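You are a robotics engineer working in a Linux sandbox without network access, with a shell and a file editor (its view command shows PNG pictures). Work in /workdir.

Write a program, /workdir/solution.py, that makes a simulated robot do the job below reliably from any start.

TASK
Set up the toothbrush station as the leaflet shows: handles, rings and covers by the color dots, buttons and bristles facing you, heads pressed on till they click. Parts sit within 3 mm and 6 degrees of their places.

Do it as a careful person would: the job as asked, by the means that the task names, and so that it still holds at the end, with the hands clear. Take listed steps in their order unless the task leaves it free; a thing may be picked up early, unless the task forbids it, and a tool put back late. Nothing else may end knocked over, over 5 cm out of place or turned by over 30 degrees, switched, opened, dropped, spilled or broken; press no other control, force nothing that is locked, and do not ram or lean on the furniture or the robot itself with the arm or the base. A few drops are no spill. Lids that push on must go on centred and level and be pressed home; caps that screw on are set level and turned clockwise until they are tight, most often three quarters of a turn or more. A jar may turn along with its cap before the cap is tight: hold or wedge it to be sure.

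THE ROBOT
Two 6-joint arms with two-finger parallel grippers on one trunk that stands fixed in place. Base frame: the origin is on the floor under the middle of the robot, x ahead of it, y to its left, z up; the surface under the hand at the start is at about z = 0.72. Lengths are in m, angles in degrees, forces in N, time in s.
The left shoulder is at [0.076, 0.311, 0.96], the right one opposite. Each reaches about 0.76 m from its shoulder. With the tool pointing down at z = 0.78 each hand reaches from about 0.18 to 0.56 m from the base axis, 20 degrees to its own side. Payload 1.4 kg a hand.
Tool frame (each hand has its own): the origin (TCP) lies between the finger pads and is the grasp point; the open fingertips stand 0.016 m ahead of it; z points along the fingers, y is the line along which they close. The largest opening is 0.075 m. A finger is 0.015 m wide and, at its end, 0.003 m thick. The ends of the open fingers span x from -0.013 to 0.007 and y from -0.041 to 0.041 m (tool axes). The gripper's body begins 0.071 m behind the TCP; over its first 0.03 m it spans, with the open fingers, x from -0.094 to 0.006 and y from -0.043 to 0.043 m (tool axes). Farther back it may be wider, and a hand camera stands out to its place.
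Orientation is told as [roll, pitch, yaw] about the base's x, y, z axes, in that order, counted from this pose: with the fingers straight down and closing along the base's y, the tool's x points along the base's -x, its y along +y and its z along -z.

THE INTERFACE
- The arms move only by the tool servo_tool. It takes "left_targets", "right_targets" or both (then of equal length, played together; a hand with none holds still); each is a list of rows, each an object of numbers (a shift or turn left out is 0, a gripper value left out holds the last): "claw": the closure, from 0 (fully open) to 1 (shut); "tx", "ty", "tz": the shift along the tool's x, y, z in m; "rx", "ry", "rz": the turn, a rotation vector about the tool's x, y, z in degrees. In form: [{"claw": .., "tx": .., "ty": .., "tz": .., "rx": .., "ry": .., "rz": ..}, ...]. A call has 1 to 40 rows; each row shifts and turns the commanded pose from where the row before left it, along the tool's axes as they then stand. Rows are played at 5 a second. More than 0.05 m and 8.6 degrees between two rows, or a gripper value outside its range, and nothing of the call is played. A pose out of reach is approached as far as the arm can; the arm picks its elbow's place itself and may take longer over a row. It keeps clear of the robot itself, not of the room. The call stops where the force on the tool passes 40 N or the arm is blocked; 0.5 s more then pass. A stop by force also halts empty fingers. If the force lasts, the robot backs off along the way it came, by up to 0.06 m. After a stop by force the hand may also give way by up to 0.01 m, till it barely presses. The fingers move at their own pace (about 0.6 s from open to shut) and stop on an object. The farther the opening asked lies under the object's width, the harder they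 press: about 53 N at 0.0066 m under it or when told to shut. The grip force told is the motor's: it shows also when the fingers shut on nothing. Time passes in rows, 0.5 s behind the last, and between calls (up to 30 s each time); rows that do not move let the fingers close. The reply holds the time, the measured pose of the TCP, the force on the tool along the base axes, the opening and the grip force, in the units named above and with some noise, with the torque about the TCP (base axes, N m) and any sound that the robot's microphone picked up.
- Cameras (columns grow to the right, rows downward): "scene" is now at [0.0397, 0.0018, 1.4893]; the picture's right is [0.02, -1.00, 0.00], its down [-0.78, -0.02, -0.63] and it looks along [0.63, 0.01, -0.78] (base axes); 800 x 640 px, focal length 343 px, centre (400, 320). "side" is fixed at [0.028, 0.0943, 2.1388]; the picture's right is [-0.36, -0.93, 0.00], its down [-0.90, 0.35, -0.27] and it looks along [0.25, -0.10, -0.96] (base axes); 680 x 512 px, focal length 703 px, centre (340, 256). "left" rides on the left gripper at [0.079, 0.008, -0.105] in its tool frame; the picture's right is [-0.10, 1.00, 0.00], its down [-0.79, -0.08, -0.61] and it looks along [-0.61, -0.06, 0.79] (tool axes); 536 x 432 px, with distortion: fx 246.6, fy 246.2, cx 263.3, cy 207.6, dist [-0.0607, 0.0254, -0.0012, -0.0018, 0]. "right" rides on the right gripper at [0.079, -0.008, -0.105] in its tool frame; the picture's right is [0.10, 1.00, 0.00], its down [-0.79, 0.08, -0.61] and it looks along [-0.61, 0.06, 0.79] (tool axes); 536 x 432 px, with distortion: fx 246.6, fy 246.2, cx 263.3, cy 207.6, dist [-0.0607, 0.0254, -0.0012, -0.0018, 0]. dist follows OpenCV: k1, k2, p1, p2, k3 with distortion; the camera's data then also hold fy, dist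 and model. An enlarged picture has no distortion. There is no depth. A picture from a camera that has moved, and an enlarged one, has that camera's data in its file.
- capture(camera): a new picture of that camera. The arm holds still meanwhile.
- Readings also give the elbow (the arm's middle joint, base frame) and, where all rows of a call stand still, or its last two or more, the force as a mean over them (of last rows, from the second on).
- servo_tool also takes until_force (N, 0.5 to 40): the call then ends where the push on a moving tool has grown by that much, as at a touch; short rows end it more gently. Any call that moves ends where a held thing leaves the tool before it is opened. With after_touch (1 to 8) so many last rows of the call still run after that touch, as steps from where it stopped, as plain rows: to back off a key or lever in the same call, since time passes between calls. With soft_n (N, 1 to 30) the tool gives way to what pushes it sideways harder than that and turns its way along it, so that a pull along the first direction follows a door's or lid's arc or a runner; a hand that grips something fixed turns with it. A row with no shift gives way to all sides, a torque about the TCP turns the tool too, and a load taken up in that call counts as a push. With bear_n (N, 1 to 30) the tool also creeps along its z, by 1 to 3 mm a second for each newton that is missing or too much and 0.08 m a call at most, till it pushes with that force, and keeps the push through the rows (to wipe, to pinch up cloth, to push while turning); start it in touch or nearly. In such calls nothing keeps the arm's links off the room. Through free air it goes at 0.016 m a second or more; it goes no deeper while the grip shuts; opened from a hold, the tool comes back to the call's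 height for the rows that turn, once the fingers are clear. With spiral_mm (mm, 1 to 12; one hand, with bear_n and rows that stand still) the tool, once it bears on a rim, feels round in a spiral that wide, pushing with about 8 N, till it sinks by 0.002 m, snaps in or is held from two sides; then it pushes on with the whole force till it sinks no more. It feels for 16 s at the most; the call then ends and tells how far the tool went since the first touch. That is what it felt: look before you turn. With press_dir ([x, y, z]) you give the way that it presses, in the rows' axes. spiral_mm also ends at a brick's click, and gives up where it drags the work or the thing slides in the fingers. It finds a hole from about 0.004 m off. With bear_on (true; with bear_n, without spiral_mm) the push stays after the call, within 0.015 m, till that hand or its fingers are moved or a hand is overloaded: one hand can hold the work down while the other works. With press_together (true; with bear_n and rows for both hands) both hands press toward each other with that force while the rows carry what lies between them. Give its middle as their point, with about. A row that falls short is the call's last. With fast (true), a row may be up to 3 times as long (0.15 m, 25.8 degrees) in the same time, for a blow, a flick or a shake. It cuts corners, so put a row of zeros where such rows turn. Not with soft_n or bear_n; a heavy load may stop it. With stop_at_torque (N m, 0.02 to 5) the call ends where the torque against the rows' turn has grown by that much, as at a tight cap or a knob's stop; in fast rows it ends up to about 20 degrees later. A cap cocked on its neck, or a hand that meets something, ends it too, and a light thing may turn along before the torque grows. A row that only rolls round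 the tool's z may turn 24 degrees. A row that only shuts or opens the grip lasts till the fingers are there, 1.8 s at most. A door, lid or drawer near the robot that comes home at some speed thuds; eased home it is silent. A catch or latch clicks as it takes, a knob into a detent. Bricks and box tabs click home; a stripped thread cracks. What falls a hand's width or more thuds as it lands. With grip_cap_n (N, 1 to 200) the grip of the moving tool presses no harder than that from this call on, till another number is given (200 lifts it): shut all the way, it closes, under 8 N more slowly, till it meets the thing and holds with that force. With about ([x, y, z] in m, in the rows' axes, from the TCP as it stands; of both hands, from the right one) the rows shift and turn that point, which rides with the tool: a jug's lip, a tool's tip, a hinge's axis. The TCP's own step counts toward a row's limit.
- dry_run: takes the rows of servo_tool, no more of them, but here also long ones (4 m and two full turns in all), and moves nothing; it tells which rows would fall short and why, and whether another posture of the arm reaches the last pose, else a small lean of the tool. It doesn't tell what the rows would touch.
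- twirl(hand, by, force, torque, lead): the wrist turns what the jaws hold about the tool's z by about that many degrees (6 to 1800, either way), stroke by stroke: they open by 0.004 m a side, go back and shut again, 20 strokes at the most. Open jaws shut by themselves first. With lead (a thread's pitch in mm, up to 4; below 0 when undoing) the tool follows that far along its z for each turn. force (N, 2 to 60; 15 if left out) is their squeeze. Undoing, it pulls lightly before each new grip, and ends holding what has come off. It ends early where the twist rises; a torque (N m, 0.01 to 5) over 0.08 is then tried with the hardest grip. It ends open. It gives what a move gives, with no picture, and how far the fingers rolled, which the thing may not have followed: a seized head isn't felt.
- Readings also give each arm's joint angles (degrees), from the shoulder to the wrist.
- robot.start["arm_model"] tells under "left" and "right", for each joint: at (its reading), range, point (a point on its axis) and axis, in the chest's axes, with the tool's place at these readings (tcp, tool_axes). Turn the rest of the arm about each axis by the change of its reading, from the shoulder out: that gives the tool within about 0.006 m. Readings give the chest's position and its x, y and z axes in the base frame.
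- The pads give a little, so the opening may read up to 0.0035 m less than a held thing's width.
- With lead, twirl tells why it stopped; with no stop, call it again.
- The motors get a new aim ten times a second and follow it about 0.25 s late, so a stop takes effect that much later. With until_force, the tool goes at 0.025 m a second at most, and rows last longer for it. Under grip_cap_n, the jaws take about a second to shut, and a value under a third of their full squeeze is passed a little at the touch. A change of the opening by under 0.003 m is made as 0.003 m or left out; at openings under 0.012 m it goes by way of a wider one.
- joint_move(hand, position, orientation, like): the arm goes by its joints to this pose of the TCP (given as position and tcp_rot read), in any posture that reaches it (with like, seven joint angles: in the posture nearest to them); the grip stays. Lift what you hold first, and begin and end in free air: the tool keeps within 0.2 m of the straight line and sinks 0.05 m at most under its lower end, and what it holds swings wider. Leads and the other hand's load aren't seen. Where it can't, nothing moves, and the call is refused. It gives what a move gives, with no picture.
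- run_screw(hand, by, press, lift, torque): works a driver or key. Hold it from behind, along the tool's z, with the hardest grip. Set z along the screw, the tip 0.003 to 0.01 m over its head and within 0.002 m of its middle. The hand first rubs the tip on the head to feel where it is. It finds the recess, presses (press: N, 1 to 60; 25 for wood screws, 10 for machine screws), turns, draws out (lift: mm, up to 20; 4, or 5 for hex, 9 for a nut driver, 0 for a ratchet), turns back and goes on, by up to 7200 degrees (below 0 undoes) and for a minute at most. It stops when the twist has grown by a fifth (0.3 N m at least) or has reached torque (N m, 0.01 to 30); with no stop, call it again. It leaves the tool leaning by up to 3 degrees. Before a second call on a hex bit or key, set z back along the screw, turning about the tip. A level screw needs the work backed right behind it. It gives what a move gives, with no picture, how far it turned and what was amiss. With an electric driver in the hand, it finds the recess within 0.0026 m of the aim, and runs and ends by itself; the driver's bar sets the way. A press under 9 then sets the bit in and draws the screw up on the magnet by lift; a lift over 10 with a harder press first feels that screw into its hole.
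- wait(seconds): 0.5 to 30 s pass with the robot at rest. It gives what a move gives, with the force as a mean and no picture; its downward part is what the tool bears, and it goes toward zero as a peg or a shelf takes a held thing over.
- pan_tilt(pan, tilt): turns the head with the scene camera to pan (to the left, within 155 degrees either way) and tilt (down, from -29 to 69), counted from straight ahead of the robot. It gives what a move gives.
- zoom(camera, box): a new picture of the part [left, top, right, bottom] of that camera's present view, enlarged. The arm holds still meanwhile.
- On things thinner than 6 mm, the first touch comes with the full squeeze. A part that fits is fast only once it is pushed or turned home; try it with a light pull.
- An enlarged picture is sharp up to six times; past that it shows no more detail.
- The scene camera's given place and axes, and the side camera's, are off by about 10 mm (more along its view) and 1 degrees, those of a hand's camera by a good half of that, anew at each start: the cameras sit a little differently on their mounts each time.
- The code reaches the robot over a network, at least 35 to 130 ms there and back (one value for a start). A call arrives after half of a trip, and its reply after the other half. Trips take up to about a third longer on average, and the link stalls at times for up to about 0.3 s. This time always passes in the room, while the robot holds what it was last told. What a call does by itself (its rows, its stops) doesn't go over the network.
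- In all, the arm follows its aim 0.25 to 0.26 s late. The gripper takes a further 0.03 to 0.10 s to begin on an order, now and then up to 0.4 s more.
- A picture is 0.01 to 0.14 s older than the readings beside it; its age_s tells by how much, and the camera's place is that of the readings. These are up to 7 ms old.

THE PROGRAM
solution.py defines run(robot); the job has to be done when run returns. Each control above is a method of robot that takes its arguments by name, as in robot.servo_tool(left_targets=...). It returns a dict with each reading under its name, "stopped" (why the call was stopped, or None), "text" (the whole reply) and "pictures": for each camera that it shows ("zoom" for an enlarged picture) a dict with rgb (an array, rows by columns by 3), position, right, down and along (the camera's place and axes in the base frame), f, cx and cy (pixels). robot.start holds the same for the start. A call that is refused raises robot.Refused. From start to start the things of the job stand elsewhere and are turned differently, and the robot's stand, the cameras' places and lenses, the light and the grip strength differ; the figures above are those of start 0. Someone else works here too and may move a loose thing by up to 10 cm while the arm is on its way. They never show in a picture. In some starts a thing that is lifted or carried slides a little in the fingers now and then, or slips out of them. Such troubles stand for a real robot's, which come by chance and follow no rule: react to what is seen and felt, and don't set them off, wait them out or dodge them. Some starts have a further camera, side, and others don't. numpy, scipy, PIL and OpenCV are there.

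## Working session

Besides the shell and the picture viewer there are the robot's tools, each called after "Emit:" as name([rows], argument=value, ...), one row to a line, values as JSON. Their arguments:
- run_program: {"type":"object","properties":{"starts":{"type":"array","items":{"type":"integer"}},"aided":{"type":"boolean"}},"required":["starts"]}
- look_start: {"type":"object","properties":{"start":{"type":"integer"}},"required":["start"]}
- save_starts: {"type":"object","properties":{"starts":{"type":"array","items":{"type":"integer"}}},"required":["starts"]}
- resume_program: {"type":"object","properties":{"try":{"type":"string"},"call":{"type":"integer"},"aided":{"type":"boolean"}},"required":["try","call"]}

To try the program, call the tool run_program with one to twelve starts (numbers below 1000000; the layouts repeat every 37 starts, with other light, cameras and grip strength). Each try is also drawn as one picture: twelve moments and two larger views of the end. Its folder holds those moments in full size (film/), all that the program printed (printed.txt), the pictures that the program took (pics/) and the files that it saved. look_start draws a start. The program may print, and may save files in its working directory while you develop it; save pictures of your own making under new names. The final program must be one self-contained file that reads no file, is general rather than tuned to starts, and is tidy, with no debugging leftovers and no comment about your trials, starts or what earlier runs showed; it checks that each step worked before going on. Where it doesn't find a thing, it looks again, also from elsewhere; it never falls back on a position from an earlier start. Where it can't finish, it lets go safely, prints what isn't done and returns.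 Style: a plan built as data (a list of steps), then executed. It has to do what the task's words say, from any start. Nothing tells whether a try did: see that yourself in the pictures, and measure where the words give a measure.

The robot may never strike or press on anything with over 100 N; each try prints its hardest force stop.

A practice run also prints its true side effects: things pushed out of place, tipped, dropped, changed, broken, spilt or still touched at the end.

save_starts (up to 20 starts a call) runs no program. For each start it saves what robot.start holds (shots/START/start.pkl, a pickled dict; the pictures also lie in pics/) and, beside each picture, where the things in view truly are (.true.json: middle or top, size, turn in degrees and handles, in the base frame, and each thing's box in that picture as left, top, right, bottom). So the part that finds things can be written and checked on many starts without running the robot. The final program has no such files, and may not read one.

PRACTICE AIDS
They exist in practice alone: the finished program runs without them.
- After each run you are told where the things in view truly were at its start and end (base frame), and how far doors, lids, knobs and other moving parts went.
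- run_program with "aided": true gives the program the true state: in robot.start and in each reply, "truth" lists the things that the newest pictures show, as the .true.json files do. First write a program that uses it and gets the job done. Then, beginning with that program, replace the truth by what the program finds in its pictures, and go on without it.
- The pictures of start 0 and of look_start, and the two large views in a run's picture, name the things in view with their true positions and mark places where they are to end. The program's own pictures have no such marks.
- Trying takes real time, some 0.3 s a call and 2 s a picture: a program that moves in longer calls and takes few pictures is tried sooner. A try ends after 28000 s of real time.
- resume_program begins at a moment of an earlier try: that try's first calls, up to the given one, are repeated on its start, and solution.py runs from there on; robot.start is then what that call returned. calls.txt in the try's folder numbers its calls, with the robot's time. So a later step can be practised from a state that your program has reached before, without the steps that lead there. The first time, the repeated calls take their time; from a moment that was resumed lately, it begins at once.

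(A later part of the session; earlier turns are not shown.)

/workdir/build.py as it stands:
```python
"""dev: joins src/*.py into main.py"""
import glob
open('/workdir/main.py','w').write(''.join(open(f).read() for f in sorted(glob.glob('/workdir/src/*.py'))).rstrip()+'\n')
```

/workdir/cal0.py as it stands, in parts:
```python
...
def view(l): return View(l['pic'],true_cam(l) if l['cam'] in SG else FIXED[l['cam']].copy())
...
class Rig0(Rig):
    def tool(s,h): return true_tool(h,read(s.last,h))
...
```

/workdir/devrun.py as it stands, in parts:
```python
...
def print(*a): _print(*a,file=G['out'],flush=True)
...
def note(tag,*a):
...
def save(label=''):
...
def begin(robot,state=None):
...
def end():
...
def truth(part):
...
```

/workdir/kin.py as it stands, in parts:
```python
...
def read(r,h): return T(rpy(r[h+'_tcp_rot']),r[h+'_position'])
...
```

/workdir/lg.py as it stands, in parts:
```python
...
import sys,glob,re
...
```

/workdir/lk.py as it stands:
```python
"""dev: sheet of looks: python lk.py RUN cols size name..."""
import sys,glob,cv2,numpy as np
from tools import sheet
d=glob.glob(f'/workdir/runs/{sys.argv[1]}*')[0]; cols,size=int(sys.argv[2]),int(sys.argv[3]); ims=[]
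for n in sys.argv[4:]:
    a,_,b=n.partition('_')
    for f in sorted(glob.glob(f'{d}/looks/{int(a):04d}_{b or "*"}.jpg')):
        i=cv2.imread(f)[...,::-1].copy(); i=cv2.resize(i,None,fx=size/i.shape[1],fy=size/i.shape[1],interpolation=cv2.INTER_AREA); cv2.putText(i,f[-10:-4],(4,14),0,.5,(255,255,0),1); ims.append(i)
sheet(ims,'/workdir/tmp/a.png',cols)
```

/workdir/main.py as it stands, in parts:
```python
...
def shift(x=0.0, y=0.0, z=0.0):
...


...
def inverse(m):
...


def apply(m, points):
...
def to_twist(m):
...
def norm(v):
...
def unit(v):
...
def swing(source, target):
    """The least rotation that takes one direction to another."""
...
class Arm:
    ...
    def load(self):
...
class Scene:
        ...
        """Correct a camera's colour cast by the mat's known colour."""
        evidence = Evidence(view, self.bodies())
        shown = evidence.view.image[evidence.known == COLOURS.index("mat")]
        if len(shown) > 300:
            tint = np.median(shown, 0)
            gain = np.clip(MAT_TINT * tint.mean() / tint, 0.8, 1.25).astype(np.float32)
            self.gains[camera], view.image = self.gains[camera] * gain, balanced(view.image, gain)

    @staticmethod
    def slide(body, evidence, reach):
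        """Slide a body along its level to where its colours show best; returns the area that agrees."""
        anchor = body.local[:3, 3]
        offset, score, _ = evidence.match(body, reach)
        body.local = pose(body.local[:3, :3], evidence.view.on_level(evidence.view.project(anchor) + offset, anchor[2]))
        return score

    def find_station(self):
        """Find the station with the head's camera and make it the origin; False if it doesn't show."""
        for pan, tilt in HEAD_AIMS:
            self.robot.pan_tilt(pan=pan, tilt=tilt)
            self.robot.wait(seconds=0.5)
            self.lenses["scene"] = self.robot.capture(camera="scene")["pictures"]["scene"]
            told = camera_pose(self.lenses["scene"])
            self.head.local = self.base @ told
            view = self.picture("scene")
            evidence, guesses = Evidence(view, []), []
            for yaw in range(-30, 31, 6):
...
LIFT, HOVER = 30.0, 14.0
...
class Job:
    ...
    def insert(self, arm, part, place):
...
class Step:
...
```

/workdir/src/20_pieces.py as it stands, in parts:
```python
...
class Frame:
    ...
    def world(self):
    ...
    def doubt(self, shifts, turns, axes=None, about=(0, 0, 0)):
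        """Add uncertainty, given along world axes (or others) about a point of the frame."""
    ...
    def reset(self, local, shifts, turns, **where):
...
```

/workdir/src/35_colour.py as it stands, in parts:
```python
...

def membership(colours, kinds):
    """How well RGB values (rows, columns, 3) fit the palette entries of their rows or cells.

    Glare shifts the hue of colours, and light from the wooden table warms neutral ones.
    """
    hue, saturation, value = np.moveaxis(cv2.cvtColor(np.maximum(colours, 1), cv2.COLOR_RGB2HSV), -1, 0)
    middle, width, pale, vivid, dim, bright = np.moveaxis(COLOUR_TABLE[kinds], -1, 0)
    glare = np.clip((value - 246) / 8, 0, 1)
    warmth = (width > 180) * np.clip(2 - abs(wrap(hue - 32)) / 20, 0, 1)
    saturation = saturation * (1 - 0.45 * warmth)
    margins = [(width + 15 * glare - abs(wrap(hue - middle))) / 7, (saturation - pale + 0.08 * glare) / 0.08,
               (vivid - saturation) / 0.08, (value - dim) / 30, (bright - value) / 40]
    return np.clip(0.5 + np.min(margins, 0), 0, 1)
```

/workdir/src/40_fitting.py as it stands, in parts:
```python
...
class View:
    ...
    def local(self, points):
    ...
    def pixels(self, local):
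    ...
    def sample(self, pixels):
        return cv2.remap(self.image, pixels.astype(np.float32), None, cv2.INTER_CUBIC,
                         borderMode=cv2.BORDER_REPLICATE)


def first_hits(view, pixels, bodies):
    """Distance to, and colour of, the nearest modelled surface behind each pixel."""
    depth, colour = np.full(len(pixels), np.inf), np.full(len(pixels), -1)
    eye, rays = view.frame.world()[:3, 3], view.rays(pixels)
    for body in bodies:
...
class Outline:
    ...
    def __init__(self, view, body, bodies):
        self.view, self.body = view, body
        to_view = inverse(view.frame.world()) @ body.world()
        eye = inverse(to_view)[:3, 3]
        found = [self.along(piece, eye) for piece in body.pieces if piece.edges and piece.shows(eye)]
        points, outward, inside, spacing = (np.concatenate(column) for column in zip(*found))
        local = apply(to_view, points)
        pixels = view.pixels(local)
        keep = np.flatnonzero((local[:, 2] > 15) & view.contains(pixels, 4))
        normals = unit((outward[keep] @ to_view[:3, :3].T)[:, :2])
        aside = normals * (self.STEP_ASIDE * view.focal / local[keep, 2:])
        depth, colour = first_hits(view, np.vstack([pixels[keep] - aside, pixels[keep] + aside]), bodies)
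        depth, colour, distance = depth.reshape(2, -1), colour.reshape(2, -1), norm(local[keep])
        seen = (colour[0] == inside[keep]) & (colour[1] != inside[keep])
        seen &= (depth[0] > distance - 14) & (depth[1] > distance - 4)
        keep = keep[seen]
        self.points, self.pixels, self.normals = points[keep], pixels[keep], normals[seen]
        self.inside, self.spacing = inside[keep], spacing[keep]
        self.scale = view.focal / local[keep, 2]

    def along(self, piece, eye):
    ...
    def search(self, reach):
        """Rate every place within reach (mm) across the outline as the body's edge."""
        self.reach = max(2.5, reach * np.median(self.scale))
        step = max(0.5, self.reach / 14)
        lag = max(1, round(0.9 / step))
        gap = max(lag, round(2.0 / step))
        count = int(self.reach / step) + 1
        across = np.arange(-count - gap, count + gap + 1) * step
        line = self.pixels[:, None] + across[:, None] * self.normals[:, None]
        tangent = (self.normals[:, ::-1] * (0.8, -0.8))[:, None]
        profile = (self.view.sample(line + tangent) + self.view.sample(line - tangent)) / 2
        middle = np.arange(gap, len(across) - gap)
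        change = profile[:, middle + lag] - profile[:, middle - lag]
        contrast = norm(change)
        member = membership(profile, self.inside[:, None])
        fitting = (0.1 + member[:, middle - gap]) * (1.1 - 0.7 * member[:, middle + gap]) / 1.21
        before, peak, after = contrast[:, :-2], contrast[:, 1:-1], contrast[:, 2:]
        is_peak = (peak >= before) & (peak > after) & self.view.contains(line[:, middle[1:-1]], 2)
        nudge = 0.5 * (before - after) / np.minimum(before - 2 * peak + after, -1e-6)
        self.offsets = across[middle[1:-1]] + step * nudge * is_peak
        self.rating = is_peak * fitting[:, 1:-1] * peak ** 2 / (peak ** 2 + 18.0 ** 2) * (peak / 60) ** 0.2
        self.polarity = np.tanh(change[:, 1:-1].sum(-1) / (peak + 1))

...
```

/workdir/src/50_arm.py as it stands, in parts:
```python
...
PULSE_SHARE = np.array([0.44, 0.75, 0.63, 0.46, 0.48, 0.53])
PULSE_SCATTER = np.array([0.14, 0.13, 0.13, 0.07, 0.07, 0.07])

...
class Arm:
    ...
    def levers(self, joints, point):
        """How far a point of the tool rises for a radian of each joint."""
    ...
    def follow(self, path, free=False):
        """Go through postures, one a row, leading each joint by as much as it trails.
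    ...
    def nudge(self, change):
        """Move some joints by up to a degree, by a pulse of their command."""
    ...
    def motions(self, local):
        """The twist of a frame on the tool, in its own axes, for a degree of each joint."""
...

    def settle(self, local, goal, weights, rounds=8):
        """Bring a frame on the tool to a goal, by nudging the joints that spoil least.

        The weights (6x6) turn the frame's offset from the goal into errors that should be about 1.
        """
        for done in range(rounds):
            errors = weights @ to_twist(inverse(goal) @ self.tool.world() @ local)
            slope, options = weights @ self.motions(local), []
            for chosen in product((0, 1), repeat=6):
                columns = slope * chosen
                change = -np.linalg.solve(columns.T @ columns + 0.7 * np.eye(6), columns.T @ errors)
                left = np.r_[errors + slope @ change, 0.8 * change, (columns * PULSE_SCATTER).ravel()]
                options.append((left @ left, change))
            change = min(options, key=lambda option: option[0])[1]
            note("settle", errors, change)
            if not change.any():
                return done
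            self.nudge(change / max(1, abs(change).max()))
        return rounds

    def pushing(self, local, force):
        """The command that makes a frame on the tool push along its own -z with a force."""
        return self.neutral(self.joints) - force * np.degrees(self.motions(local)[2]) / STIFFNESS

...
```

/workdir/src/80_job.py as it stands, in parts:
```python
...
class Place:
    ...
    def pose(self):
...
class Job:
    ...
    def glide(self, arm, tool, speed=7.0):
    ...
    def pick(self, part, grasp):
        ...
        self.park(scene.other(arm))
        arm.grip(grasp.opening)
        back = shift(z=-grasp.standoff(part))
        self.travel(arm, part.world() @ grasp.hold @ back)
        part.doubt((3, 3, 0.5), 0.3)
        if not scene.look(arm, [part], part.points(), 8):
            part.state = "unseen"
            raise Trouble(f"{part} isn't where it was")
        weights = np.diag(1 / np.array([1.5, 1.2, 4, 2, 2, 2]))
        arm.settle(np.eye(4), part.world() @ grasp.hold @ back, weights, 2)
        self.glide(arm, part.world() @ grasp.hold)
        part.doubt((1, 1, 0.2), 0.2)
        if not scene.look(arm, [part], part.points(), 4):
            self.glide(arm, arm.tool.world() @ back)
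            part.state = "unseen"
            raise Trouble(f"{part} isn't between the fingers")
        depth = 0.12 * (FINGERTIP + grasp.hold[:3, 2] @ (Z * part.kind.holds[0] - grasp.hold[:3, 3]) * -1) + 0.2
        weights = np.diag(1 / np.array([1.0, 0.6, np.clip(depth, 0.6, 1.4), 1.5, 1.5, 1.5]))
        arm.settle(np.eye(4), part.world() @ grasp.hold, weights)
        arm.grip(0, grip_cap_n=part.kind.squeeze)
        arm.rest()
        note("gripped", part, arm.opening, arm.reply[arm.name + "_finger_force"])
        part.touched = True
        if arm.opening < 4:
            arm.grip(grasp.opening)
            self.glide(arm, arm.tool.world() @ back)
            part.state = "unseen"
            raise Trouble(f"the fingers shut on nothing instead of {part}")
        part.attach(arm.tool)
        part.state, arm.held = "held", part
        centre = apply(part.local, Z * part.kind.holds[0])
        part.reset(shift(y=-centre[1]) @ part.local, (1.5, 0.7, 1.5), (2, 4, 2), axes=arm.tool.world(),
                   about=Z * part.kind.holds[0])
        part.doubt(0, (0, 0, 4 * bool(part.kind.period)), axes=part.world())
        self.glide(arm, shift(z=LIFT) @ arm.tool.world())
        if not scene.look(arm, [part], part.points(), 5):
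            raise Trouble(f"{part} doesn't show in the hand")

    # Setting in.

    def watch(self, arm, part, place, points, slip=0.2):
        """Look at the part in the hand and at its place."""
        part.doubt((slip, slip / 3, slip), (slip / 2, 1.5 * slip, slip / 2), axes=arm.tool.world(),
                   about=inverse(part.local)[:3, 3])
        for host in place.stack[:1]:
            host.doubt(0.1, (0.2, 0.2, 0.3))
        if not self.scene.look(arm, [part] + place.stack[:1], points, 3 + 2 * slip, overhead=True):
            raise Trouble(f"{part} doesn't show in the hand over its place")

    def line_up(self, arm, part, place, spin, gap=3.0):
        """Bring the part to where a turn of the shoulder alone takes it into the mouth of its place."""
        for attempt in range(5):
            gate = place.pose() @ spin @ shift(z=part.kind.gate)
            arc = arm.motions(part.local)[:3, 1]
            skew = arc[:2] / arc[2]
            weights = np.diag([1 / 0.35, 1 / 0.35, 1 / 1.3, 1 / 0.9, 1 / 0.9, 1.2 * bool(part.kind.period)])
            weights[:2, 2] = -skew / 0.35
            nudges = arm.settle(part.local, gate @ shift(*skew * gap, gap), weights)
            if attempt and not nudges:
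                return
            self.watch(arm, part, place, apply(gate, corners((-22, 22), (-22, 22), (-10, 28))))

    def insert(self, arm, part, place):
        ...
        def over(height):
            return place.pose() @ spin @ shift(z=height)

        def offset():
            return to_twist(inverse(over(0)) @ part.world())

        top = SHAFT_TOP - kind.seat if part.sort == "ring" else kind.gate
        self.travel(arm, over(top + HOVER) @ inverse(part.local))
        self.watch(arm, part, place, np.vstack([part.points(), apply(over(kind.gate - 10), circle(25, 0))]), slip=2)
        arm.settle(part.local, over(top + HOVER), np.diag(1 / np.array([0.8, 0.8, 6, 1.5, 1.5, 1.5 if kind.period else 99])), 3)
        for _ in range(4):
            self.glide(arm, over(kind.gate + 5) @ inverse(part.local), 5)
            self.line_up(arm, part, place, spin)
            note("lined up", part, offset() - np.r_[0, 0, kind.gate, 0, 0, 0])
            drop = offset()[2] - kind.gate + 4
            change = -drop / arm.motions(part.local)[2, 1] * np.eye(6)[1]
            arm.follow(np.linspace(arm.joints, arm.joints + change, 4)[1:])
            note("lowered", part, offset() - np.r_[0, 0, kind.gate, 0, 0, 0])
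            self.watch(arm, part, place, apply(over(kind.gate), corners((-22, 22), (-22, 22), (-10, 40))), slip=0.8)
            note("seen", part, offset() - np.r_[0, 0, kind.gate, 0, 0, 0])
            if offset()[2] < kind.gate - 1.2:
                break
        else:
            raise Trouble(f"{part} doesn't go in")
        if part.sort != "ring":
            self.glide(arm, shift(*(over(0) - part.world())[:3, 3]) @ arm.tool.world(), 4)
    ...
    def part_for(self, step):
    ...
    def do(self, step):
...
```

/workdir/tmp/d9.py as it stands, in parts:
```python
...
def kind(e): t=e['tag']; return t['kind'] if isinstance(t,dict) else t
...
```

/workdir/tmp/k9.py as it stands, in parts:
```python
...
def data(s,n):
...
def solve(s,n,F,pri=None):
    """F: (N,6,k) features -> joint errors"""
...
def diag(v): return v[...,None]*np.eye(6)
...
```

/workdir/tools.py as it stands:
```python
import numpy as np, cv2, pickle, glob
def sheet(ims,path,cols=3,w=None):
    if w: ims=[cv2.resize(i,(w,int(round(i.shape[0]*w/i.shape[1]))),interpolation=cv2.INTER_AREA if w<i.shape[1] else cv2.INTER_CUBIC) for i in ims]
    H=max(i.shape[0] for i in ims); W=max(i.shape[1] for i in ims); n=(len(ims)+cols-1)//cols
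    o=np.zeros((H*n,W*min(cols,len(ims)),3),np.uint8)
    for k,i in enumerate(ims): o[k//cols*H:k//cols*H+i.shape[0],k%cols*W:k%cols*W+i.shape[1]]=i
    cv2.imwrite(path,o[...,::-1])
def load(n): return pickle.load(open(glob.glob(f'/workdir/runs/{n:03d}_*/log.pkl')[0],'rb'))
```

Emit:
resume_program(try="014_start0", call=91, aided=true)

```text
start 0: the program ran to its end; ended at 368 s after 233 calls; force stops 0; side effects: tb head0 is still touched; picture: runs/015_start0/film.png
truly, at the start (base frame, m): blue toothbrush handle middle [0.4, -0.294, 0.745], turned -90.0 degrees; blue name ring middle [0.579, 0.16, 0.743], turned -90.0 degrees; blue bristle cover middle [0.572, -0.335, 0.747], turned 139.0 degrees; green toothbrush handle middle [0.401, 0.321, 0.745], turned -90.0 degrees; green name ring middle [0.579, -0.252, 0.743], turned -90.0 degrees; green bristle cover middle [0.532, 0.291, 0.747], turned 0.0 degrees; pink toothbrush handle middle [0.401, 0.256, 0.745], turned -90.0 degrees; pink name ring middle [0.579, -0.2, 0.743], turned -90.0 degrees; pink bristle cover middle [0.572, 0.325, 0.747], turned -90.0 degrees; yellow toothbrush handle middle [0.4, -0.36, 0.745], turned -90.0 degrees; yellow name ring middle [0.579, 0.212, 0.743], turned -90.0 degrees; yellow bristle cover middle [0.517, -0.315, 0.747], turned -90.0 degrees; small toothpaste tube middle [0.346, 0.191, 0.781], turned -169.0 degrees; purple floss case middle [0.531, -0.022, 0.757], turned -96.0 degrees; red sand timer middle [0.383, -0.213, 0.767], turned -122.0 degrees; teal rinse cup middle [0.578, -0.133, 0.756], turned -176.0 degrees
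truly, at the end (base frame, m): blue toothbrush handle middle [0.4, -0.294, 0.745], turned -90.0 degrees; blue name ring middle [0.579, 0.16, 0.743], turned -90.0 degrees; blue bristle cover middle [0.572, -0.335, 0.747], turned 139.0 degrees; green toothbrush handle middle [0.437, 0.01, 0.814], turned -89.0 degrees; green name ring middle [0.437, 0.01, 0.865], turned -49.0 degrees; green bristle cover middle [0.532, 0.291, 0.747], turned 0.0 degrees; pink toothbrush handle middle [0.4, 0.256, 0.745], turned -90.0 degrees; pink name ring middle [0.579, -0.2, 0.743], turned -90.0 degrees; pink bristle cover middle [0.572, 0.325, 0.747], turned -90.0 degrees; yellow toothbrush handle middle [0.401, -0.361, 0.745], turned -90.0 degrees; yellow name ring middle [0.579, 0.212, 0.743], turned -90.0 degrees; yellow bristle cover middle [0.517, -0.315, 0.747], turned -90.0 degrees; small toothpaste tube middle [0.346, 0.191, 0.781], turned -169.0 degrees; purple floss case middle [0.531, -0.022, 0.757], turned -96.0 degrees; red sand timer middle [0.383, -0.213, 0.767], turned -122.0 degrees; teal rinse cup middle [0.578, -0.133, 0.756], turned -176.0 degrees
```

```bash
cd /workdir && python lg.py 015 128
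```

```text
 128 174s look st 0.96/990 green ring 0.70/60 green handle 0.56/287 | tool [0.4 -1.0 -1.0 0.1 0.1 -0.0] green ring [0.0 -0.0 -0.0 -0.0 0.1 0.0] green handle [-0.0 0.0 -0.0 -0.0 0.0 0.0]
       settle x8 [-3.4 -2.4 -0.3 0.4 0.5 0.0] -> [0.0 -1.0 0.4 0.5 0.1 0.0]
 138 184s look st 0.95/997 green ring 0.70/68 green handle 0.57/303 | tool [0.5 -0.2 0.0 0.0 0.1 0.0] green ring [0.0 -0.0 -0.0 -0.0 0.1 -0.1] green handle [-0.1 0.0 0.0 -0.0 0.1 0.0]
       settle x7 [-1.1 -0.0 0.4 0.5 0.2 0.0] -> [0.5 -0.1 0.6 0.2 -0.0 0.0]
 146 192s look st 0.95/995 green ring 0.66/69 green handle 0.58/310 | tool [0.1 -0.2 -0.3 -0.0 0.0 0.0] green ring [0.0 -0.0 0.0 -0.1 0.0 0.0] green handle [-0.0 0.0 0.0 0.0 0.0 0.1]
       settle x8 [-0.2 -0.5 0.7 0.2 0.0 0.0] -> [0.1 0.3 0.7 0.4 -0.0 0.0]
 156 201s look st 0.95/994 green ring 0.71/71 green handle 0.57/310 | tool [-0.3 -0.0 -0.2 -0.0 -0.1 -0.1] green ring [-0.0 -0.0 0.0 -0.0 0.1 -0.0] green handle [-0.0 0.0 0.0 0.0 0.0 0.0]
       settle x8 [0.1 0.9 0.9 0.3 0.1 0.0] -> [1.2 -0.8 1.0 0.2 -0.1 0.0]
 166 211s look st 0.95/997 green ring 0.66/68 green handle 0.59/310 | tool [0.4 -0.2 0.2 0.1 0.1 0.0] green ring [0.0 -0.0 -0.0 -0.0 0.0 -0.0] green handle [-0.0 0.0 -0.0 0.0 0.0 0.0]
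 166 211s lined up green ring [0.9 0.5 3.8 0.2 0.1 -0.1]
 167 212s lowered green ring [0.7 0.4 0.8 0.2 0.3 -0.1]
 169 212s look st 0.95/962 green ring 0.62/57 green handle 0.55/293 | tool [-0.1 0.2 -0.4 0.0 -0.0 -0.0] green ring [0.1 -0.1 -0.1 -0.0 0.2 0.0] green handle [-0.0 0.0 -0.1 0.0 0.0 -0.1]
 169 212s seen green ring [0.8 0.5 1.2 0.1 0.5 -0.0]
       settle x4 [-3.8 0.0 -0.9 0.0 0.3 0.0] -> [0.7 -0.1 -0.5 -0.1 -0.1 0.0]
 175 218s look st 0.95/990 green ring 0.71/56 green handle 0.57/295 | tool [0.5 0.1 0.4 -0.1 0.1 0.0] green ring [0.1 0.0 -0.1 0.0 0.1 -0.0] green handle [-0.0 -0.0 0.0 -0.0 0.0 0.1]
       settle x2 [0.1 0.1 -0.9 -0.0 -0.0 0.0] -> [0.4 0.1 -0.8 -0.0 -0.0 0.0]
 178 219s look st 0.95/980 green ring 0.66/58 green handle 0.57/296 | tool [0.0 0.0 0.2 -0.0 -0.0 -0.0] green ring [0.1 -0.0 -0.1 0.0 -0.0 0.0] green handle [-0.1 -0.0 0.0 -0.0 0.0 -0.0]
       settle x8 [1.0 0.2 -1.0 0.0 -0.1 0.0] -> [0.0 0.4 -0.4 0.2 -0.1 0.0]
 188 229s look st 0.95/983 green ring 0.68/63 green handle 0.56/303 | tool [-0.2 0.4 0.0 0.0 -0.1 -0.1] green ring [0.1 0.0 -0.0 -0.0 0.1 0.1] green handle [-0.0 -0.0 -0.0 0.0 0.0 -0.0]
       settle x2 [1.2 1.0 -0.3 0.0 -0.1 0.0] -> [-0.5 -0.1 -0.3 -0.1 0.0 0.0]
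 191 230s look st 0.95/983 green ring 0.66/58 green handle 0.57/297 | tool [0.1 0.1 -0.1 -0.0 0.0 -0.0] green ring [0.1 0.0 -0.1 0.0 -0.0 0.0] green handle [-0.0 0.0 -0.0 0.0 0.0 0.0]
       settle x3 [-0.7 0.2 -0.3 -0.1 0.0 0.0] -> [-0.4 0.1 -0.2 -0.3 0.0 0.0]
 195 233s look st 0.96/985 green ring 0.74/64 green handle 0.56/304 | tool [-0.1 -0.4 -0.0 0.0 -0.0 0.0] green ring [0.2 0.0 -0.1 0.0 0.0 -0.0] green handle [0.0 0.0 0.0 -0.0 0.0 0.1]
 195 233s lined up green ring [0.6 -0.3 2.7 -0.3 0.0 0.7]
 196 235s lowered green ring [0.3 0.3 1.5 -0.3 0.1 0.7]
 198 235s look st 0.96/957 green ring 0.70/58 green handle 0.56/296 | tool [-0.2 -0.4 -0.1 0.0 -0.0 -0.0] green ring [0.3 0.0 -0.2 0.0 0.1 0.0] green handle [0.0 0.0 0.0 -0.0 -0.1 0.1]
 198 235s seen green ring [0.8 -0.1 1.5 -0.3 0.2 0.7]
       settle x7 [-4.7 -0.4 -1.5 -0.0 0.6 0.0] -> [-0.3 0.1 0.5 0.1 -0.1 0.0]
 207 243s look st 0.95/984 green ring 0.76/59 green handle 0.59/296 | tool [0.4 0.5 0.0 -0.0 0.1 0.0] green ring [0.1 0.0 -0.1 0.0 -0.1 0.0] green handle [0.0 0.0 -0.0 0.0 0.1 -0.0]
       settle x8 [-1.4 2.1 0.3 0.1 -0.1 0.0] -> [0.3 0.5 0.6 -0.5 -0.3 0.0]
 217 253s look st 0.96/980 green ring 0.76/63 green handle 0.56/310 | tool [0.1 -0.3 0.1 -0.0 0.0 -0.0] green ring [0.0 0.0 -0.0 0.0 -0.0 -0.0] green handle [-0.0 0.0 0.0 -0.0 -0.0 0.0]
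       settle x8 [1.0 -1.4 0.5 -0.4 -0.3 0.0] -> [-0.7 -0.1 0.6 -0.1 -0.3 0.0]
 226 261s look st 0.96/978 green ring 0.73/64 green handle 0.58/305 | tool [0.0 0.1 -0.0 -0.0 0.0 -0.0] green ring [-0.0 0.0 -0.0 -0.0 0.0 0.0] green handle [-0.0 0.0 0.0 0.0 0.0 -0.0]
       settle x8 [-0.8 0.3 0.6 -0.1 -0.2 0.0] -> [0.4 -0.6 0.7 -0.1 -0.4 0.0]
 236 271s look st 0.96/976 green ring 0.69/65 green handle 0.56/310 | tool [0.2 -0.1 0.3 0.0 0.0 0.0] green ring [-0.0 0.0 0.0 0.0 0.0 0.0] green handle [-0.0 -0.0 0.0 0.0 0.0 -0.0]
       settle x8 [0.7 1.1 0.6 -0.1 -0.3 0.0] -> [0.8 0.3 0.8 -0.3 -0.4 0.0]
 246 281s look st 0.96/977 green ring 0.72/68 green handle 0.57/309 | tool [-0.1 -0.6 -0.0 0.1 -0.0 0.1] green ring [-0.0 -0.0 0.0 0.0 0.0 -0.0] green handle [-0.0 0.0 0.0 0.0 0.0 -0.0]
 246 281s lined up green ring [0.9 -0.1 4.0 -0.3 -0.3 0.5]
 247 282s lowered green ring [-0.2 -0.4 -2.5 -0.3 0.5 0.5]
 249 282s look st 0.96/941 green ring 0.14/49 green handle 0.50/279 | tool [-0.0 0.3 -0.1 -0.1 -0.0 -0.0] green ring [1.2 -0.0 1.7 -0.0 -0.9 -0.0] green handle [-0.0 -0.0 -0.0 -0.0 0.0 -0.0]
 249 282s look st 0.96/938 green ring 0.54/53 green handle 0.54/266 | tool [-0.0 0.3 -0.5 -0.1 0.0 -0.1] green ring [-0.2 -0.2 0.2 -0.1 0.2 0.0] green handle [-0.1 -0.1 -0.2 -0.1 0.1 -0.0]
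 249 282s seen green ring [-0.8 -0.3 -1.6 -0.4 0.5 0.6]
 255 288s look st 0.96/1006 green ring 0.89/64 green handle 0.56/280 | tool [0.2 -0.1 0.1 -0.0 0.0 0.0] green ring [0.1 0.4 -5.1 0.1 -0.1 0.0]
 255 288s placed green ring [-0.6 -0.2 0.0 -0.4 0.2 40.6]
 truth green name ring 255 [0.437, 0.01, 0.865] -49.0 0
 255 288s == saved Step(sort='ring', colour='green')
 255 288s GRASP green head left cost 4.1 pitch 30 side 15 z 21 open 31 cpu 8
 255 288s travel right 28 15.2
 257 294s travel left 28 27.2
 259 299s look green head 0.93/182 | tool [0.5 -0.2 0.3 0.0 0.1 0.0] green head [0.0 0.0 0.1 0.0 0.1 0.5]
       settle x2 [2.7 0.4 -0.1 0.3 0.3 0.4] -> [-0.5 -1.2 0.2 0.3 -0.3 0.2]
 263 306s look green head 0.75/189 | tool [0.4 -0.5 -0.3 0.1 0.1 0.1] green head [0.5 0.6 -0.1 0.0 -0.0 0.1]
       settle x8 [0.2 -3.5 -1.2 0.2 -0.2 0.1] -> [-0.2 0.3 -0.9 -0.3 -0.3 -0.1]
 273 318s gripped green head 12.6 37.4
 275 320s look green head 0.31/125 | tool [0.0 0.0 0.0 0.0 0.0 0.0] green head [-0.2 -0.1 0.1 -2.5 0.9 -0.1]
 275 320s travel left 28 14.0
 278 324s look st 0.92/573 green head 0.35/128 green handle 0.68/308 green ring 0.83/94 | tool [0.2 1.0 -0.6 -0.0 0.2 -0.1] green head [0.9 1.5 -0.9 -0.1 0.4 0.2] green handle [0.2 0.2 -0.0 0.2 -0.2 0.0]
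       settle x11 [-0.4 0.9 -0.0 -0.5 0.5 0.1] -> [-0.5 0.0 0.6 0.1 -0.0 0.5]
 291 337s look st 0.93/565 green head 0.39/63 green handle 0.61/252 green ring 0.94/58 | tool [0.2 -0.0 -0.2 0.0 0.0 0.0] green head [-0.0 -0.0 -0.0 -0.1 0.0 -0.2] green handle [0.0 -0.0 -0.0 -0.0 0.1 -0.0]
       settle x8 [-1.9 -0.5 0.6 0.0 -0.0 0.3] -> [1.0 0.5 -0.5 0.1 -0.0 0.3]
 301 347s look st 0.93/565 green head 0.39/64 green handle 0.62/250 green ring 0.95/50 | tool [0.3 -0.3 -0.3 0.1 0.0 0.0] green head [-0.1 0.0 -0.0 0.0 0.0 -0.4] green handle [-0.0 -0.0 -0.0 -0.0 0.0 -0.0]
       settle x8 [-1.8 -1.6 -0.5 0.2 0.2 -0.4] -> [0.3 -0.9 -0.2 0.2 -0.2 0.2]
 311 357s look st 0.93/556 green head 0.50/64 green handle 0.63/250 green ring 0.98/50 | tool [0.2 0.2 -0.0 -0.0 0.0 0.0] green head [-0.0 -0.0 -0.0 -0.0 0.1 0.2] green handle [-0.0 -0.0 -0.0 -0.0 0.0 -0.0]
       settle x8 [0.0 0.6 -0.2 0.3 -0.0 0.3] -> [0.3 0.7 -0.0 0.3 -0.1 0.4]
 321 366s look st 0.92/551 green head 0.48/64 green handle 0.61/246 green ring 0.97/50 | tool [-0.1 0.1 0.1 -0.0 0.0 -0.0] green head [-0.0 -0.0 -0.0 -0.0 0.1 0.1] green handle [-0.0 -0.0 0.0 -0.0 -0.0 -0.0]
       settle x1 [-0.1 0.0 -0.2 0.2 -0.1 0.5] -> [-0.1 0.0 -0.2 0.2 -0.1 0.5]
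 321 366s lined up green head [0.2 -0.3 2.7 0.2 -0.1 0.4]
 322 368s lowered green head [-0.1 0.9 -3.0 0.8 0.5 0.5]
 324 368s look st 0.96/488 green head 0.29/92 green handle 0.59/231 green ring 0.96/49 | tool [0.2 -0.3 0.1 0.0 0.0 -0.0] green head [0.4 -0.3 0.5 -0.0 -0.5 0.3] green handle [-0.1 -0.0 0.1 0.1 0.1 0.0]
 324 368s look st 0.96/480 green head 0.17/100 green handle 0.57/246 green ring 0.93/48 | tool [0.1 -0.3 0.2 -0.0 -0.1 -0.2] green head [1.7 2.7 0.6 0.4 -1.8 0.5] green handle [-0.2 -0.1 0.1 0.1 0.2 -0.0]
Traceback (most recent call last):
 File "solution.py", line 7, in run
 job.do(st); truth(job.part_for(st)); save(str(st))
 ~~~~~~^^^^
 File "/workdir/main.py", line 1764, in do
 self.insert(next(arm for arm in self.scene.arms if arm.held is part), part, place)
 ~~~~~~~~~~~^^^^^^^^^^^^^^^^^^^^^^^^^^^^^^^^^^^^^^^^^^^^^^^^^^^^^^^^^^^^^^^^^^^^^^^
 File "/workdir/main.py", line 1693, in insert
 self.watch(arm, part, place, apply(over(kind.gate), corners((-22, 22), (-22, 22), (-10, 40))), slip=0.8)
 ~~~~~~~~~~^^^^^^^^^^^^^^^^^^^^^^^^^^^^^^^^^^^^^^^^^^^^^^^^^^^^^^^^^^^^^^^^^^^^^^^^^^^^^^^^^^^^^^^^^^^^^^
 File "/workdir/main.py", line 1654, in watch
 raise Trouble(f"{part} doesn't show in the hand over its place")
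main.Trouble: the green head doesn't show in the hand over its place

cpu 10
```

```bash
cd /workdir && python lk.py 015 3 620 259 263 275 278_0 321_0 324_0
```

```text
(no output)
```

View /workdir/tmp/a.png

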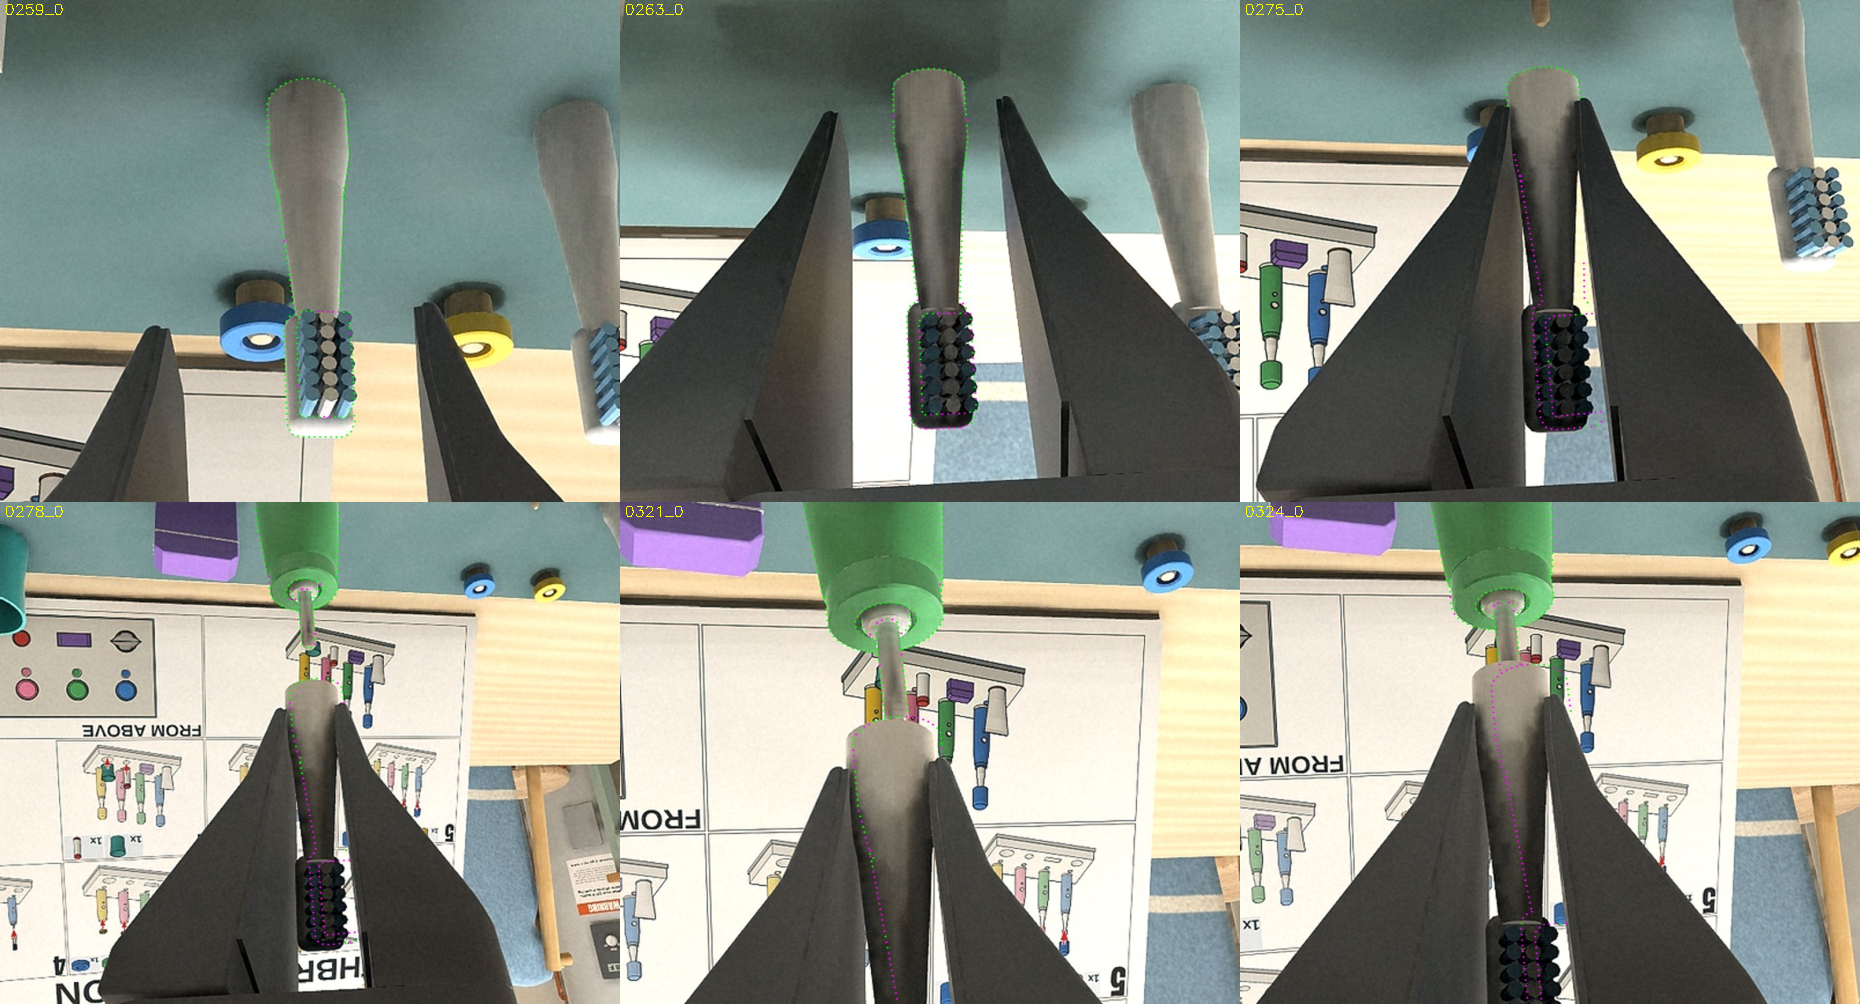

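```bash
cd /workdir && cat > tmp/dat.py <<'E'
import sys,glob; sys.path.insert(0,'/workdir')
from dv import *
D=[d for r in sys.argv[1:] for f in glob.glob(f'/workdir/runs/{r}*/data.pkl') for d in pickle.load(open(f,'rb'))]
for n,what,arm,held,loc,q,*a in D:
    if what=='follow' and not a[3]: print(n,arm,held,'q',q.round(),'last',a[0].sum(0),'lead',a[1]-a[2],'err',q-a[2])
N=[(q-a[0],a[2],a[1]-a[0],arm) for n,what,arm,held,loc,q,*a in D if what=='nudge']
dq,ch,pu=(np.array([x[i] for x in N]) for i in range(3))
for j in range(6):
    k=ch[:,j]!=0; print('J',j+1,'n',k.sum(),'idle sd %.2f'%dq[~k,j].std(),end=' | ')
    for lo,hi in((0,.12),(.12,.25),(.25,.5),(.5,2)):
        kk=k&(abs(ch[:,j])>lo)&(abs(ch[:,j])<=hi)
        if kk.sum()>1: e=(dq[kk,j]-ch[kk,j])*np.sign(ch[kk,j]); print(f'{lo}-{hi}: n{kk.sum()} {e.mean():.2f}+-{e.std():.2f}',end=' ; ')
    print()
E
python tmp/dat.py 014 015
```

```text
43 left None q [-4. 60. 74. 68. 88. -6.] last [-0.07  0.61  2.84 -3.44 -0.31 -0.1 ] lead [-0.17  1.11  0.89 -1.07 -0.83 -0.37] err [ 0.03 -0.51  0.43 -0.17  0.24  0.21]
52 left handle q [-4. 57. 74. 71. 89. -6.] last [-0.01 -2.76 -0.63  3.39  0.   -0.01] lead [-0.01 -1.62 -1.21  1.7   0.01 -0.  ] err [ 0.05  0.4   0.12 -0.22  0.01  0.06]
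60 left handle q [ 52.  32. 126. -37. 138.  23.] last [ 0.21  2.    0.01 -1.92  0.68  0.17] lead [ 0.39  0.89 -0.53 -2.05  1.28  0.58] err [-0.05 -0.37 -0.03  0.95 -0.15  0.31]
82 left handle q [ 52.  34. 126. -39. 138.  22.] last [0.   0.94 0.   0.   0.   0.  ] lead [-0.    0.89 -0.33 -0.77  0.3  -0.01] err [-0.05 -0.25  0.07 -0.1  -0.13 -0.04]
85 left handle q [ 52.  38. 126. -43. 138.  22.] last [-0.01  1.63 -0.16 -1.47 -0.01 -0.01] lead [-0.03  0.9  -1.22 -2.05  0.25 -0.03] err [ 0.01 -0.06 -0.04  0.03  0.12  0.06]
89 left None q [ 58.  31. 132. -37. 143.  28.] last [ 1.78 -2.04  1.54  1.76  1.48  1.6 ] lead [ 0.47 -1.33  0.94  1.17  1.02  0.77] err [-0.08  0.17  0.03  0.48 -0.25  0.32]
98 right None q [ 6. 56. 73. 27. 93.  9.] last [ 0.    2.71 -1.65 -0.96  0.14  0.04] lead [ 0.01  1.34 -1.23 -1.07  0.56  0.15] err [-0.03 -0.37  0.01 -0.35 -0.23 -0.13]
106 right ring q [ 6. 53. 72. 31. 93.  9.] last [-0.   -2.43 -1.25  3.68 -0.   -0.  ] lead [-0.01 -1.86 -1.27  0.95 -0.   -0.01] err [ 0.    0.47 -0.42 -0.05  0.    0.  ]
114 right ring q [40. 38. 75. 42. 90.  4.] last [ 0.07  0.1   2.18 -2.56  0.19  0.02] lead [ 0.19  0.71  0.93 -1.1   0.7   0.11] err [-0.13  0.15 -0.06  0.09 -0.14 -0.04]
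130 right ring q [41. 39. 75. 42. 90.  4.] last [0.   0.96 0.   0.   0.   0.  ] lead [ 0.01  1.22 -0.18 -0.07 -0.    0.  ] err [ 0.07 -0.24 -0.12  0.1   0.04 -0.  ]
98 right None q [ 6. 56. 74. 27. 93.  9.] last [-0.05  2.69 -1.65 -0.94  0.11 -0.04] lead [-0.1   1.34 -1.23 -1.03  0.46 -0.15] err [-0.05 -0.31  0.1  -0.1  -0.24  0.04]
110 right ring q [ 6. 53. 72. 31. 93.  9.] last [-0.   -2.41 -1.28  3.69 -0.   -0.  ] lead [-0.   -1.86 -1.27  0.95 -0.   -0.  ] err [ 0.    0.25  0.11 -0.36  0.    0.  ]
118 right ring q [41. 38. 75. 43. 91.  4.] last [ 0.13 -0.01  2.21 -2.52  0.31  0.05] lead [ 0.33 -0.05  0.96 -1.09  0.84  0.22] err [-0.13  0.5  -0.14  0.22 -0.12 -0.02]
167 right ring q [41. 38. 75. 42. 91.  4.] last [0.   0.97 0.   0.   0.   0.  ] lead [ 0.02  1.23 -0.17 -0.06 -0.    0.01] err [-0.01 -0.67  0.15 -0.25 -0.02 -0.01]
170 right ring q [41. 38. 76. 41. 91.  4.] last [-0.01 -0.86  0.65 -0.28  0.11 -0.08] lead [-0.05 -1.74  0.96 -1.09  0.76 -0.57] err [-0.01  0.2   0.36 -0.25 -0.01  0.06]
196 right ring q [41. 37. 76. 41. 91.  3.] last [0.   0.84 0.   0.   0.   0.  ] lead [ 0.02  1.22 -0.17 -0.06  0.    0.01] err [ 0.08 -0.75  0.13 -0.12  0.03  0.07]
199 right ring q [41. 37. 77. 41. 91.  3.] last [-0.05 -0.58  0.18  0.16 -0.01  0.68] lead [-0.25 -1.74  0.93  0.92 -0.13  0.78] err [-0.01  0.36  0.22 -0.05  0.01 -0.01]
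247 right ring q [41. 38. 77. 41. 91.  3.] last [0.   0.99 0.   0.   0.   0.  ] lead [ 0.02  1.22 -0.17 -0.06  0.    0.01] err [-0.02 -0.16 -0.04  0.02  0.05  0.01]
253 right None q [41. 34. 77. 45. 91.  3.] last [-0.01 -2.4  -0.42  2.82 -0.01 -0.01] lead [-0.02 -1.67 -1.28  1.   -0.03 -0.05] err [ 0.01  0.09  0.26 -0.35  0.    0.01]
262 left None q [ 21.  45.  97.  13. 108.  32.] last [-0.62  2.87 -1.68 -1.25 -0.23 -0.49] lead [-0.48  1.29 -1.36 -1.14 -0.77 -0.76] err [ 0.15 -0.21  0.21 -0.33  0.1   0.04]
274 left head q [ 21.  42.  96.  18. 108.  33.] last [-0.02 -2.53 -0.82  3.34 -0.01 -0.02] lead [-0.06 -1.64 -1.4   1.02 -0.01 -0.08] err [ 0.04  0.33  0.05 -0.52 -0.01 -0.01]
282 left head q [ 44.  38.  69.  58. 119.  54.] last [ 0.51  0.4   1.62 -1.65  1.32  0.25] lead [ 0.44  1.3   0.92 -1.08  1.06  0.67] err [ 0.03  0.17 -0.33  0.27 -0.16  0.23]
322 left head q [ 44.  39.  69.  58. 119.  55.] last [0.   0.85 0.   0.   0.   0.  ] lead [-0.02  1.32 -0.27 -0.04  0.07 -0.01] err [-0.05 -0.09 -0.05  0.07  0.03 -0.04]
J 1 n 0 idle sd 0.04 | 
J 2 n 51 idle sd 0.04 | 0.12-0.25: n41 -0.13+-0.06 ; 0.25-0.5: n8 -0.23+-0.09 ; 0.5-2: n2 -0.32+-0.07 ; 
J 3 n 7 idle sd 0.07 | 0.12-0.25: n2 0.30+-0.29 ; 0.25-0.5: n2 0.23+-0.19 ; 0.5-2: n3 0.02+-0.17 ; 
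J 4 n 81 idle sd 0.08 | 0-0.12: n33 0.00+-0.13 ; 0.12-0.25: n29 -0.04+-0.13 ; 0.25-0.5: n10 0.01+-0.13 ; 0.5-2: n9 0.03+-0.23 ; 
J 5 n 40 idle sd 0.05 | 0-0.12: n8 -0.03+-0.06 ; 0.12-0.25: n16 -0.07+-0.10 ; 0.25-0.5: n12 -0.03+-0.08 ; 0.5-2: n4 0.00+-0.11 ; 
J 6 n 144 idle sd 0.05 | 0-0.12: n31 0.01+-0.07 ; 0.12-0.25: n63 -0.00+-0.07 ; 0.25-0.5: n43 -0.02+-0.08 ; 0.5-2: n7 -0.01+-0.07 ; 
```

```bash
cd /workdir && python - <<'E'
p='src/35_colour.py'; s=open(p).read()
s=s.replace("def membership(colours, kinds):","def membership(colours, kinds, shade=0.0):")
s=s.replace('''    Glare shifts the hue of colours, and light from the wooden table warms neutral ones.
''','''    Glare shifts the hue of colours, and light from the wooden table warms neutral ones.
    In full shade, they may be as dark as they like.
''')
s=s.replace("    saturation = saturation * (1 - 0.45 * warmth)\n","    saturation = saturation * (1 - 0.45 * warmth) * value / (value + 12 * shade)\n    dim = dim - shade * (dim + 15).clip(0)\n")
s=s.replace("    return np.clip(0.5 + np.min(margins, 0), 0, 1)","    return np.clip(0.5 + np.min(margins, 0), 0, 1)")
open(p,'w').write(s)

p='src/40_fitting.py'; s=open(p).read()
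s=s.replace('''        return cv2.remap(self.image, pixels.astype(np.float32), None, cv2.INTER_CUBIC,
                         borderMode=cv2.BORDER_REPLICATE)
''','''        return cv2.remap(self.image, pixels.astype(np.float32), None, cv2.INTER_CUBIC,
                         borderMode=cv2.BORDER_REPLICATE)

    def shade(self, local):
        """How deep points lie in the shadow between the fingers, if this is a hand's view."""
        away = norm(apply(self.frame.local, local) - (-15, 0, -40))
        return np.clip((70 - away) / 35, 0, 1) * (self.frame.parent is not None)
''')
s=s.replace("        self.scale = view.focal / local[keep, 2]\n","        self.scale, self.shade = view.focal / local[keep, 2], view.shade(local[keep])\n")
s=s.replace("membership(profile, self.inside[:, None])","membership(profile, self.inside[:, None], self.shade[:, None])")
open(p,'w').write(s)

p='src/50_arm.py'; s=open(p).read()
s=s.replace("PULSE_SCATTER = np.array([0.14, 0.13, 0.13, 0.07, 0.07, 0.07])","PULSE_SCATTER = np.array([0.16, 0.35, 0.25, 0.11, 0.08, 0.06])")
a=s.index('    def settle(self'); b=s.index('    def pushing(self')
s=s[:a]+'''    def settle(self, local, goal, weights, rounds=6):
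        """Bring a frame on the tool to a goal, by nudging the joints that spoil least.

        The weights (6x6) turn the frame's offset from the goal into errors that may be up to 1.
        Returns how many nudges it took.
        """
        for done in range(rounds):
            errors = weights @ to_twist(inverse(goal) @ self.tool.world() @ local)
            slope, options = weights @ self.motions(local), []
            for chosen in product((0, 1), repeat=6):
                columns = slope * chosen
                change = -np.linalg.solve(columns.T @ columns + 0.2 * np.eye(6), columns.T @ errors)
                left = np.r_[errors + slope @ change, 0.4 * change, (columns * PULSE_SCATTER).ravel()]
                options.append((left @ left + 0.03 * sum(chosen), change))
            expected, change = min(options, key=lambda option: option[0])
            note("settle", errors, change)
            if errors @ errors < max(1, 1.25 * expected):
                return done
            self.nudge(change / max(1, abs(change).max()))
        return rounds

    def sink(self, local, level):
        """Lower a frame on the tool to a level by the shoulder alone, which keeps it on a known arc."""
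        for extra in (0.1, 0.4, 0.7):
            missing = (self.tool.world() @ local)[2, 3] - level
            if missing > 1.2:
                change = extra - missing / np.radians(self.levers(self.joints, local[:3, 3])[1])
                self.follow(self.joints + np.outer(np.linspace(0, change, 4)[1:], np.eye(6)[1]))

'''+s[b:]
open(p,'w').write(s)

p='src/80_job.py'; s=open(p).read()
s=s.replace("np.array([1.5, 1.2, 4, 2, 2, 2])","np.array([2.5, 2, 6, 3, 3, 3])")
a=s.index('        depth = 0.12'); b=s.index('        arm.settle(np.eye(4), part.world() @ grasp.hold, weights)')
s=s[:a]+"        weights = np.diag(1 / np.array([1.6, 1.0, 0.3 * part.kind.bites[0] - 0.1, 2.5, 2.5, 2.5]))\n"+s[b:]
a=s.index('        centre = apply(part.local'); b=s.index('        self.glide(arm, shift(z=LIFT)')
s=s[:a]+'''        centre, axis = Z * part.kind.holds[0], part.local[:3, 2]
        centred = shift(*apply(part.local, centre) * (1, 0, 1)) @ swing(axis, axis * (1, 0, 1))
        part.reset(centred @ pose(part.local[:3, :3]) @ shift(*-centre), 0, 0)
        self.loosen(arm, part, 1.5)
'''+s[b:]
s=s.replace('''    # Setting in.

''','''    @staticmethod
    def loosen(arm, part, slip):
        """Allow for a slip of the held part, in the ways that flat pads leave it."""
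        across, along = arm.tool.world()[:3, 1], part.world()[:3, 2]
        axes = pose(np.c_[unit(np.cross(across, along)), across, along])
        turns = np.array([0.4, 2, 2 * bool(part.kind.period)]) * slip
        part.doubt(np.array([1, 0.3, 1]) * slip, turns, axes=axes, about=inverse(part.local)[:3, 3] * Z)

    # Setting in.

''')
s=s.replace('''        part.doubt((slip, slip / 3, slip), (slip / 2, 1.5 * slip, slip / 2), axes=arm.tool.world(),
                   about=inverse(part.local)[:3, 3])
''','''        self.loosen(arm, part, slip)
''')
s=s.replace("def line_up(self, arm, part, place, spin, gap=3.0):","def line_up(self, arm, part, place, spin, gap=4.5):")
s=s.replace('''            weights = np.diag([1 / 0.35, 1 / 0.35, 1 / 1.3, 1 / 0.9, 1 / 0.9, 1.2 * bool(part.kind.period)])
            weights[:2, 2] = -skew / 0.35
''','''            weights = np.diag([1 / 0.6, 1 / 0.6, 1 / 3.5, 1 / 2.0, 1 / 2.0, 0.7 * bool(part.kind.period)])
            weights[:2, 2] = -skew / 0.6
''')
s=s.replace("np.array([0.8, 0.8, 6, 1.5, 1.5, 1.5 if kind.period else 99])","np.array([1.5, 1.5, 9, 2, 2, 2 if kind.period else 99])")
a=s.index("            drop = offset()[2]"); b=s.index('            note("lowered"')
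s=s[:a]+"            arm.sink(part.local, over(kind.gate - 3)[2, 3])\n"+s[b:]
open(p,'w').write(s)
E
python build.py && cat > solution.py <<'E'
import sys; sys.path.insert(0,'/workdir')
from devrun import *
def run(robot):
    job=begin(robot,'/workdir/runs/015_start0/states/0255.pkl'); S=job.scene
    try:
        for st in (Step('head','green'),Step('cover','green'),Step('floss'),Step('cup'),Step('timer'),Step('tube')):
            job.do(st); truth(job.part_for(st)); save(str(st))
    except Exception: print(traceback.format_exc())
    finally: end()
E
```

```text
(no output)
```

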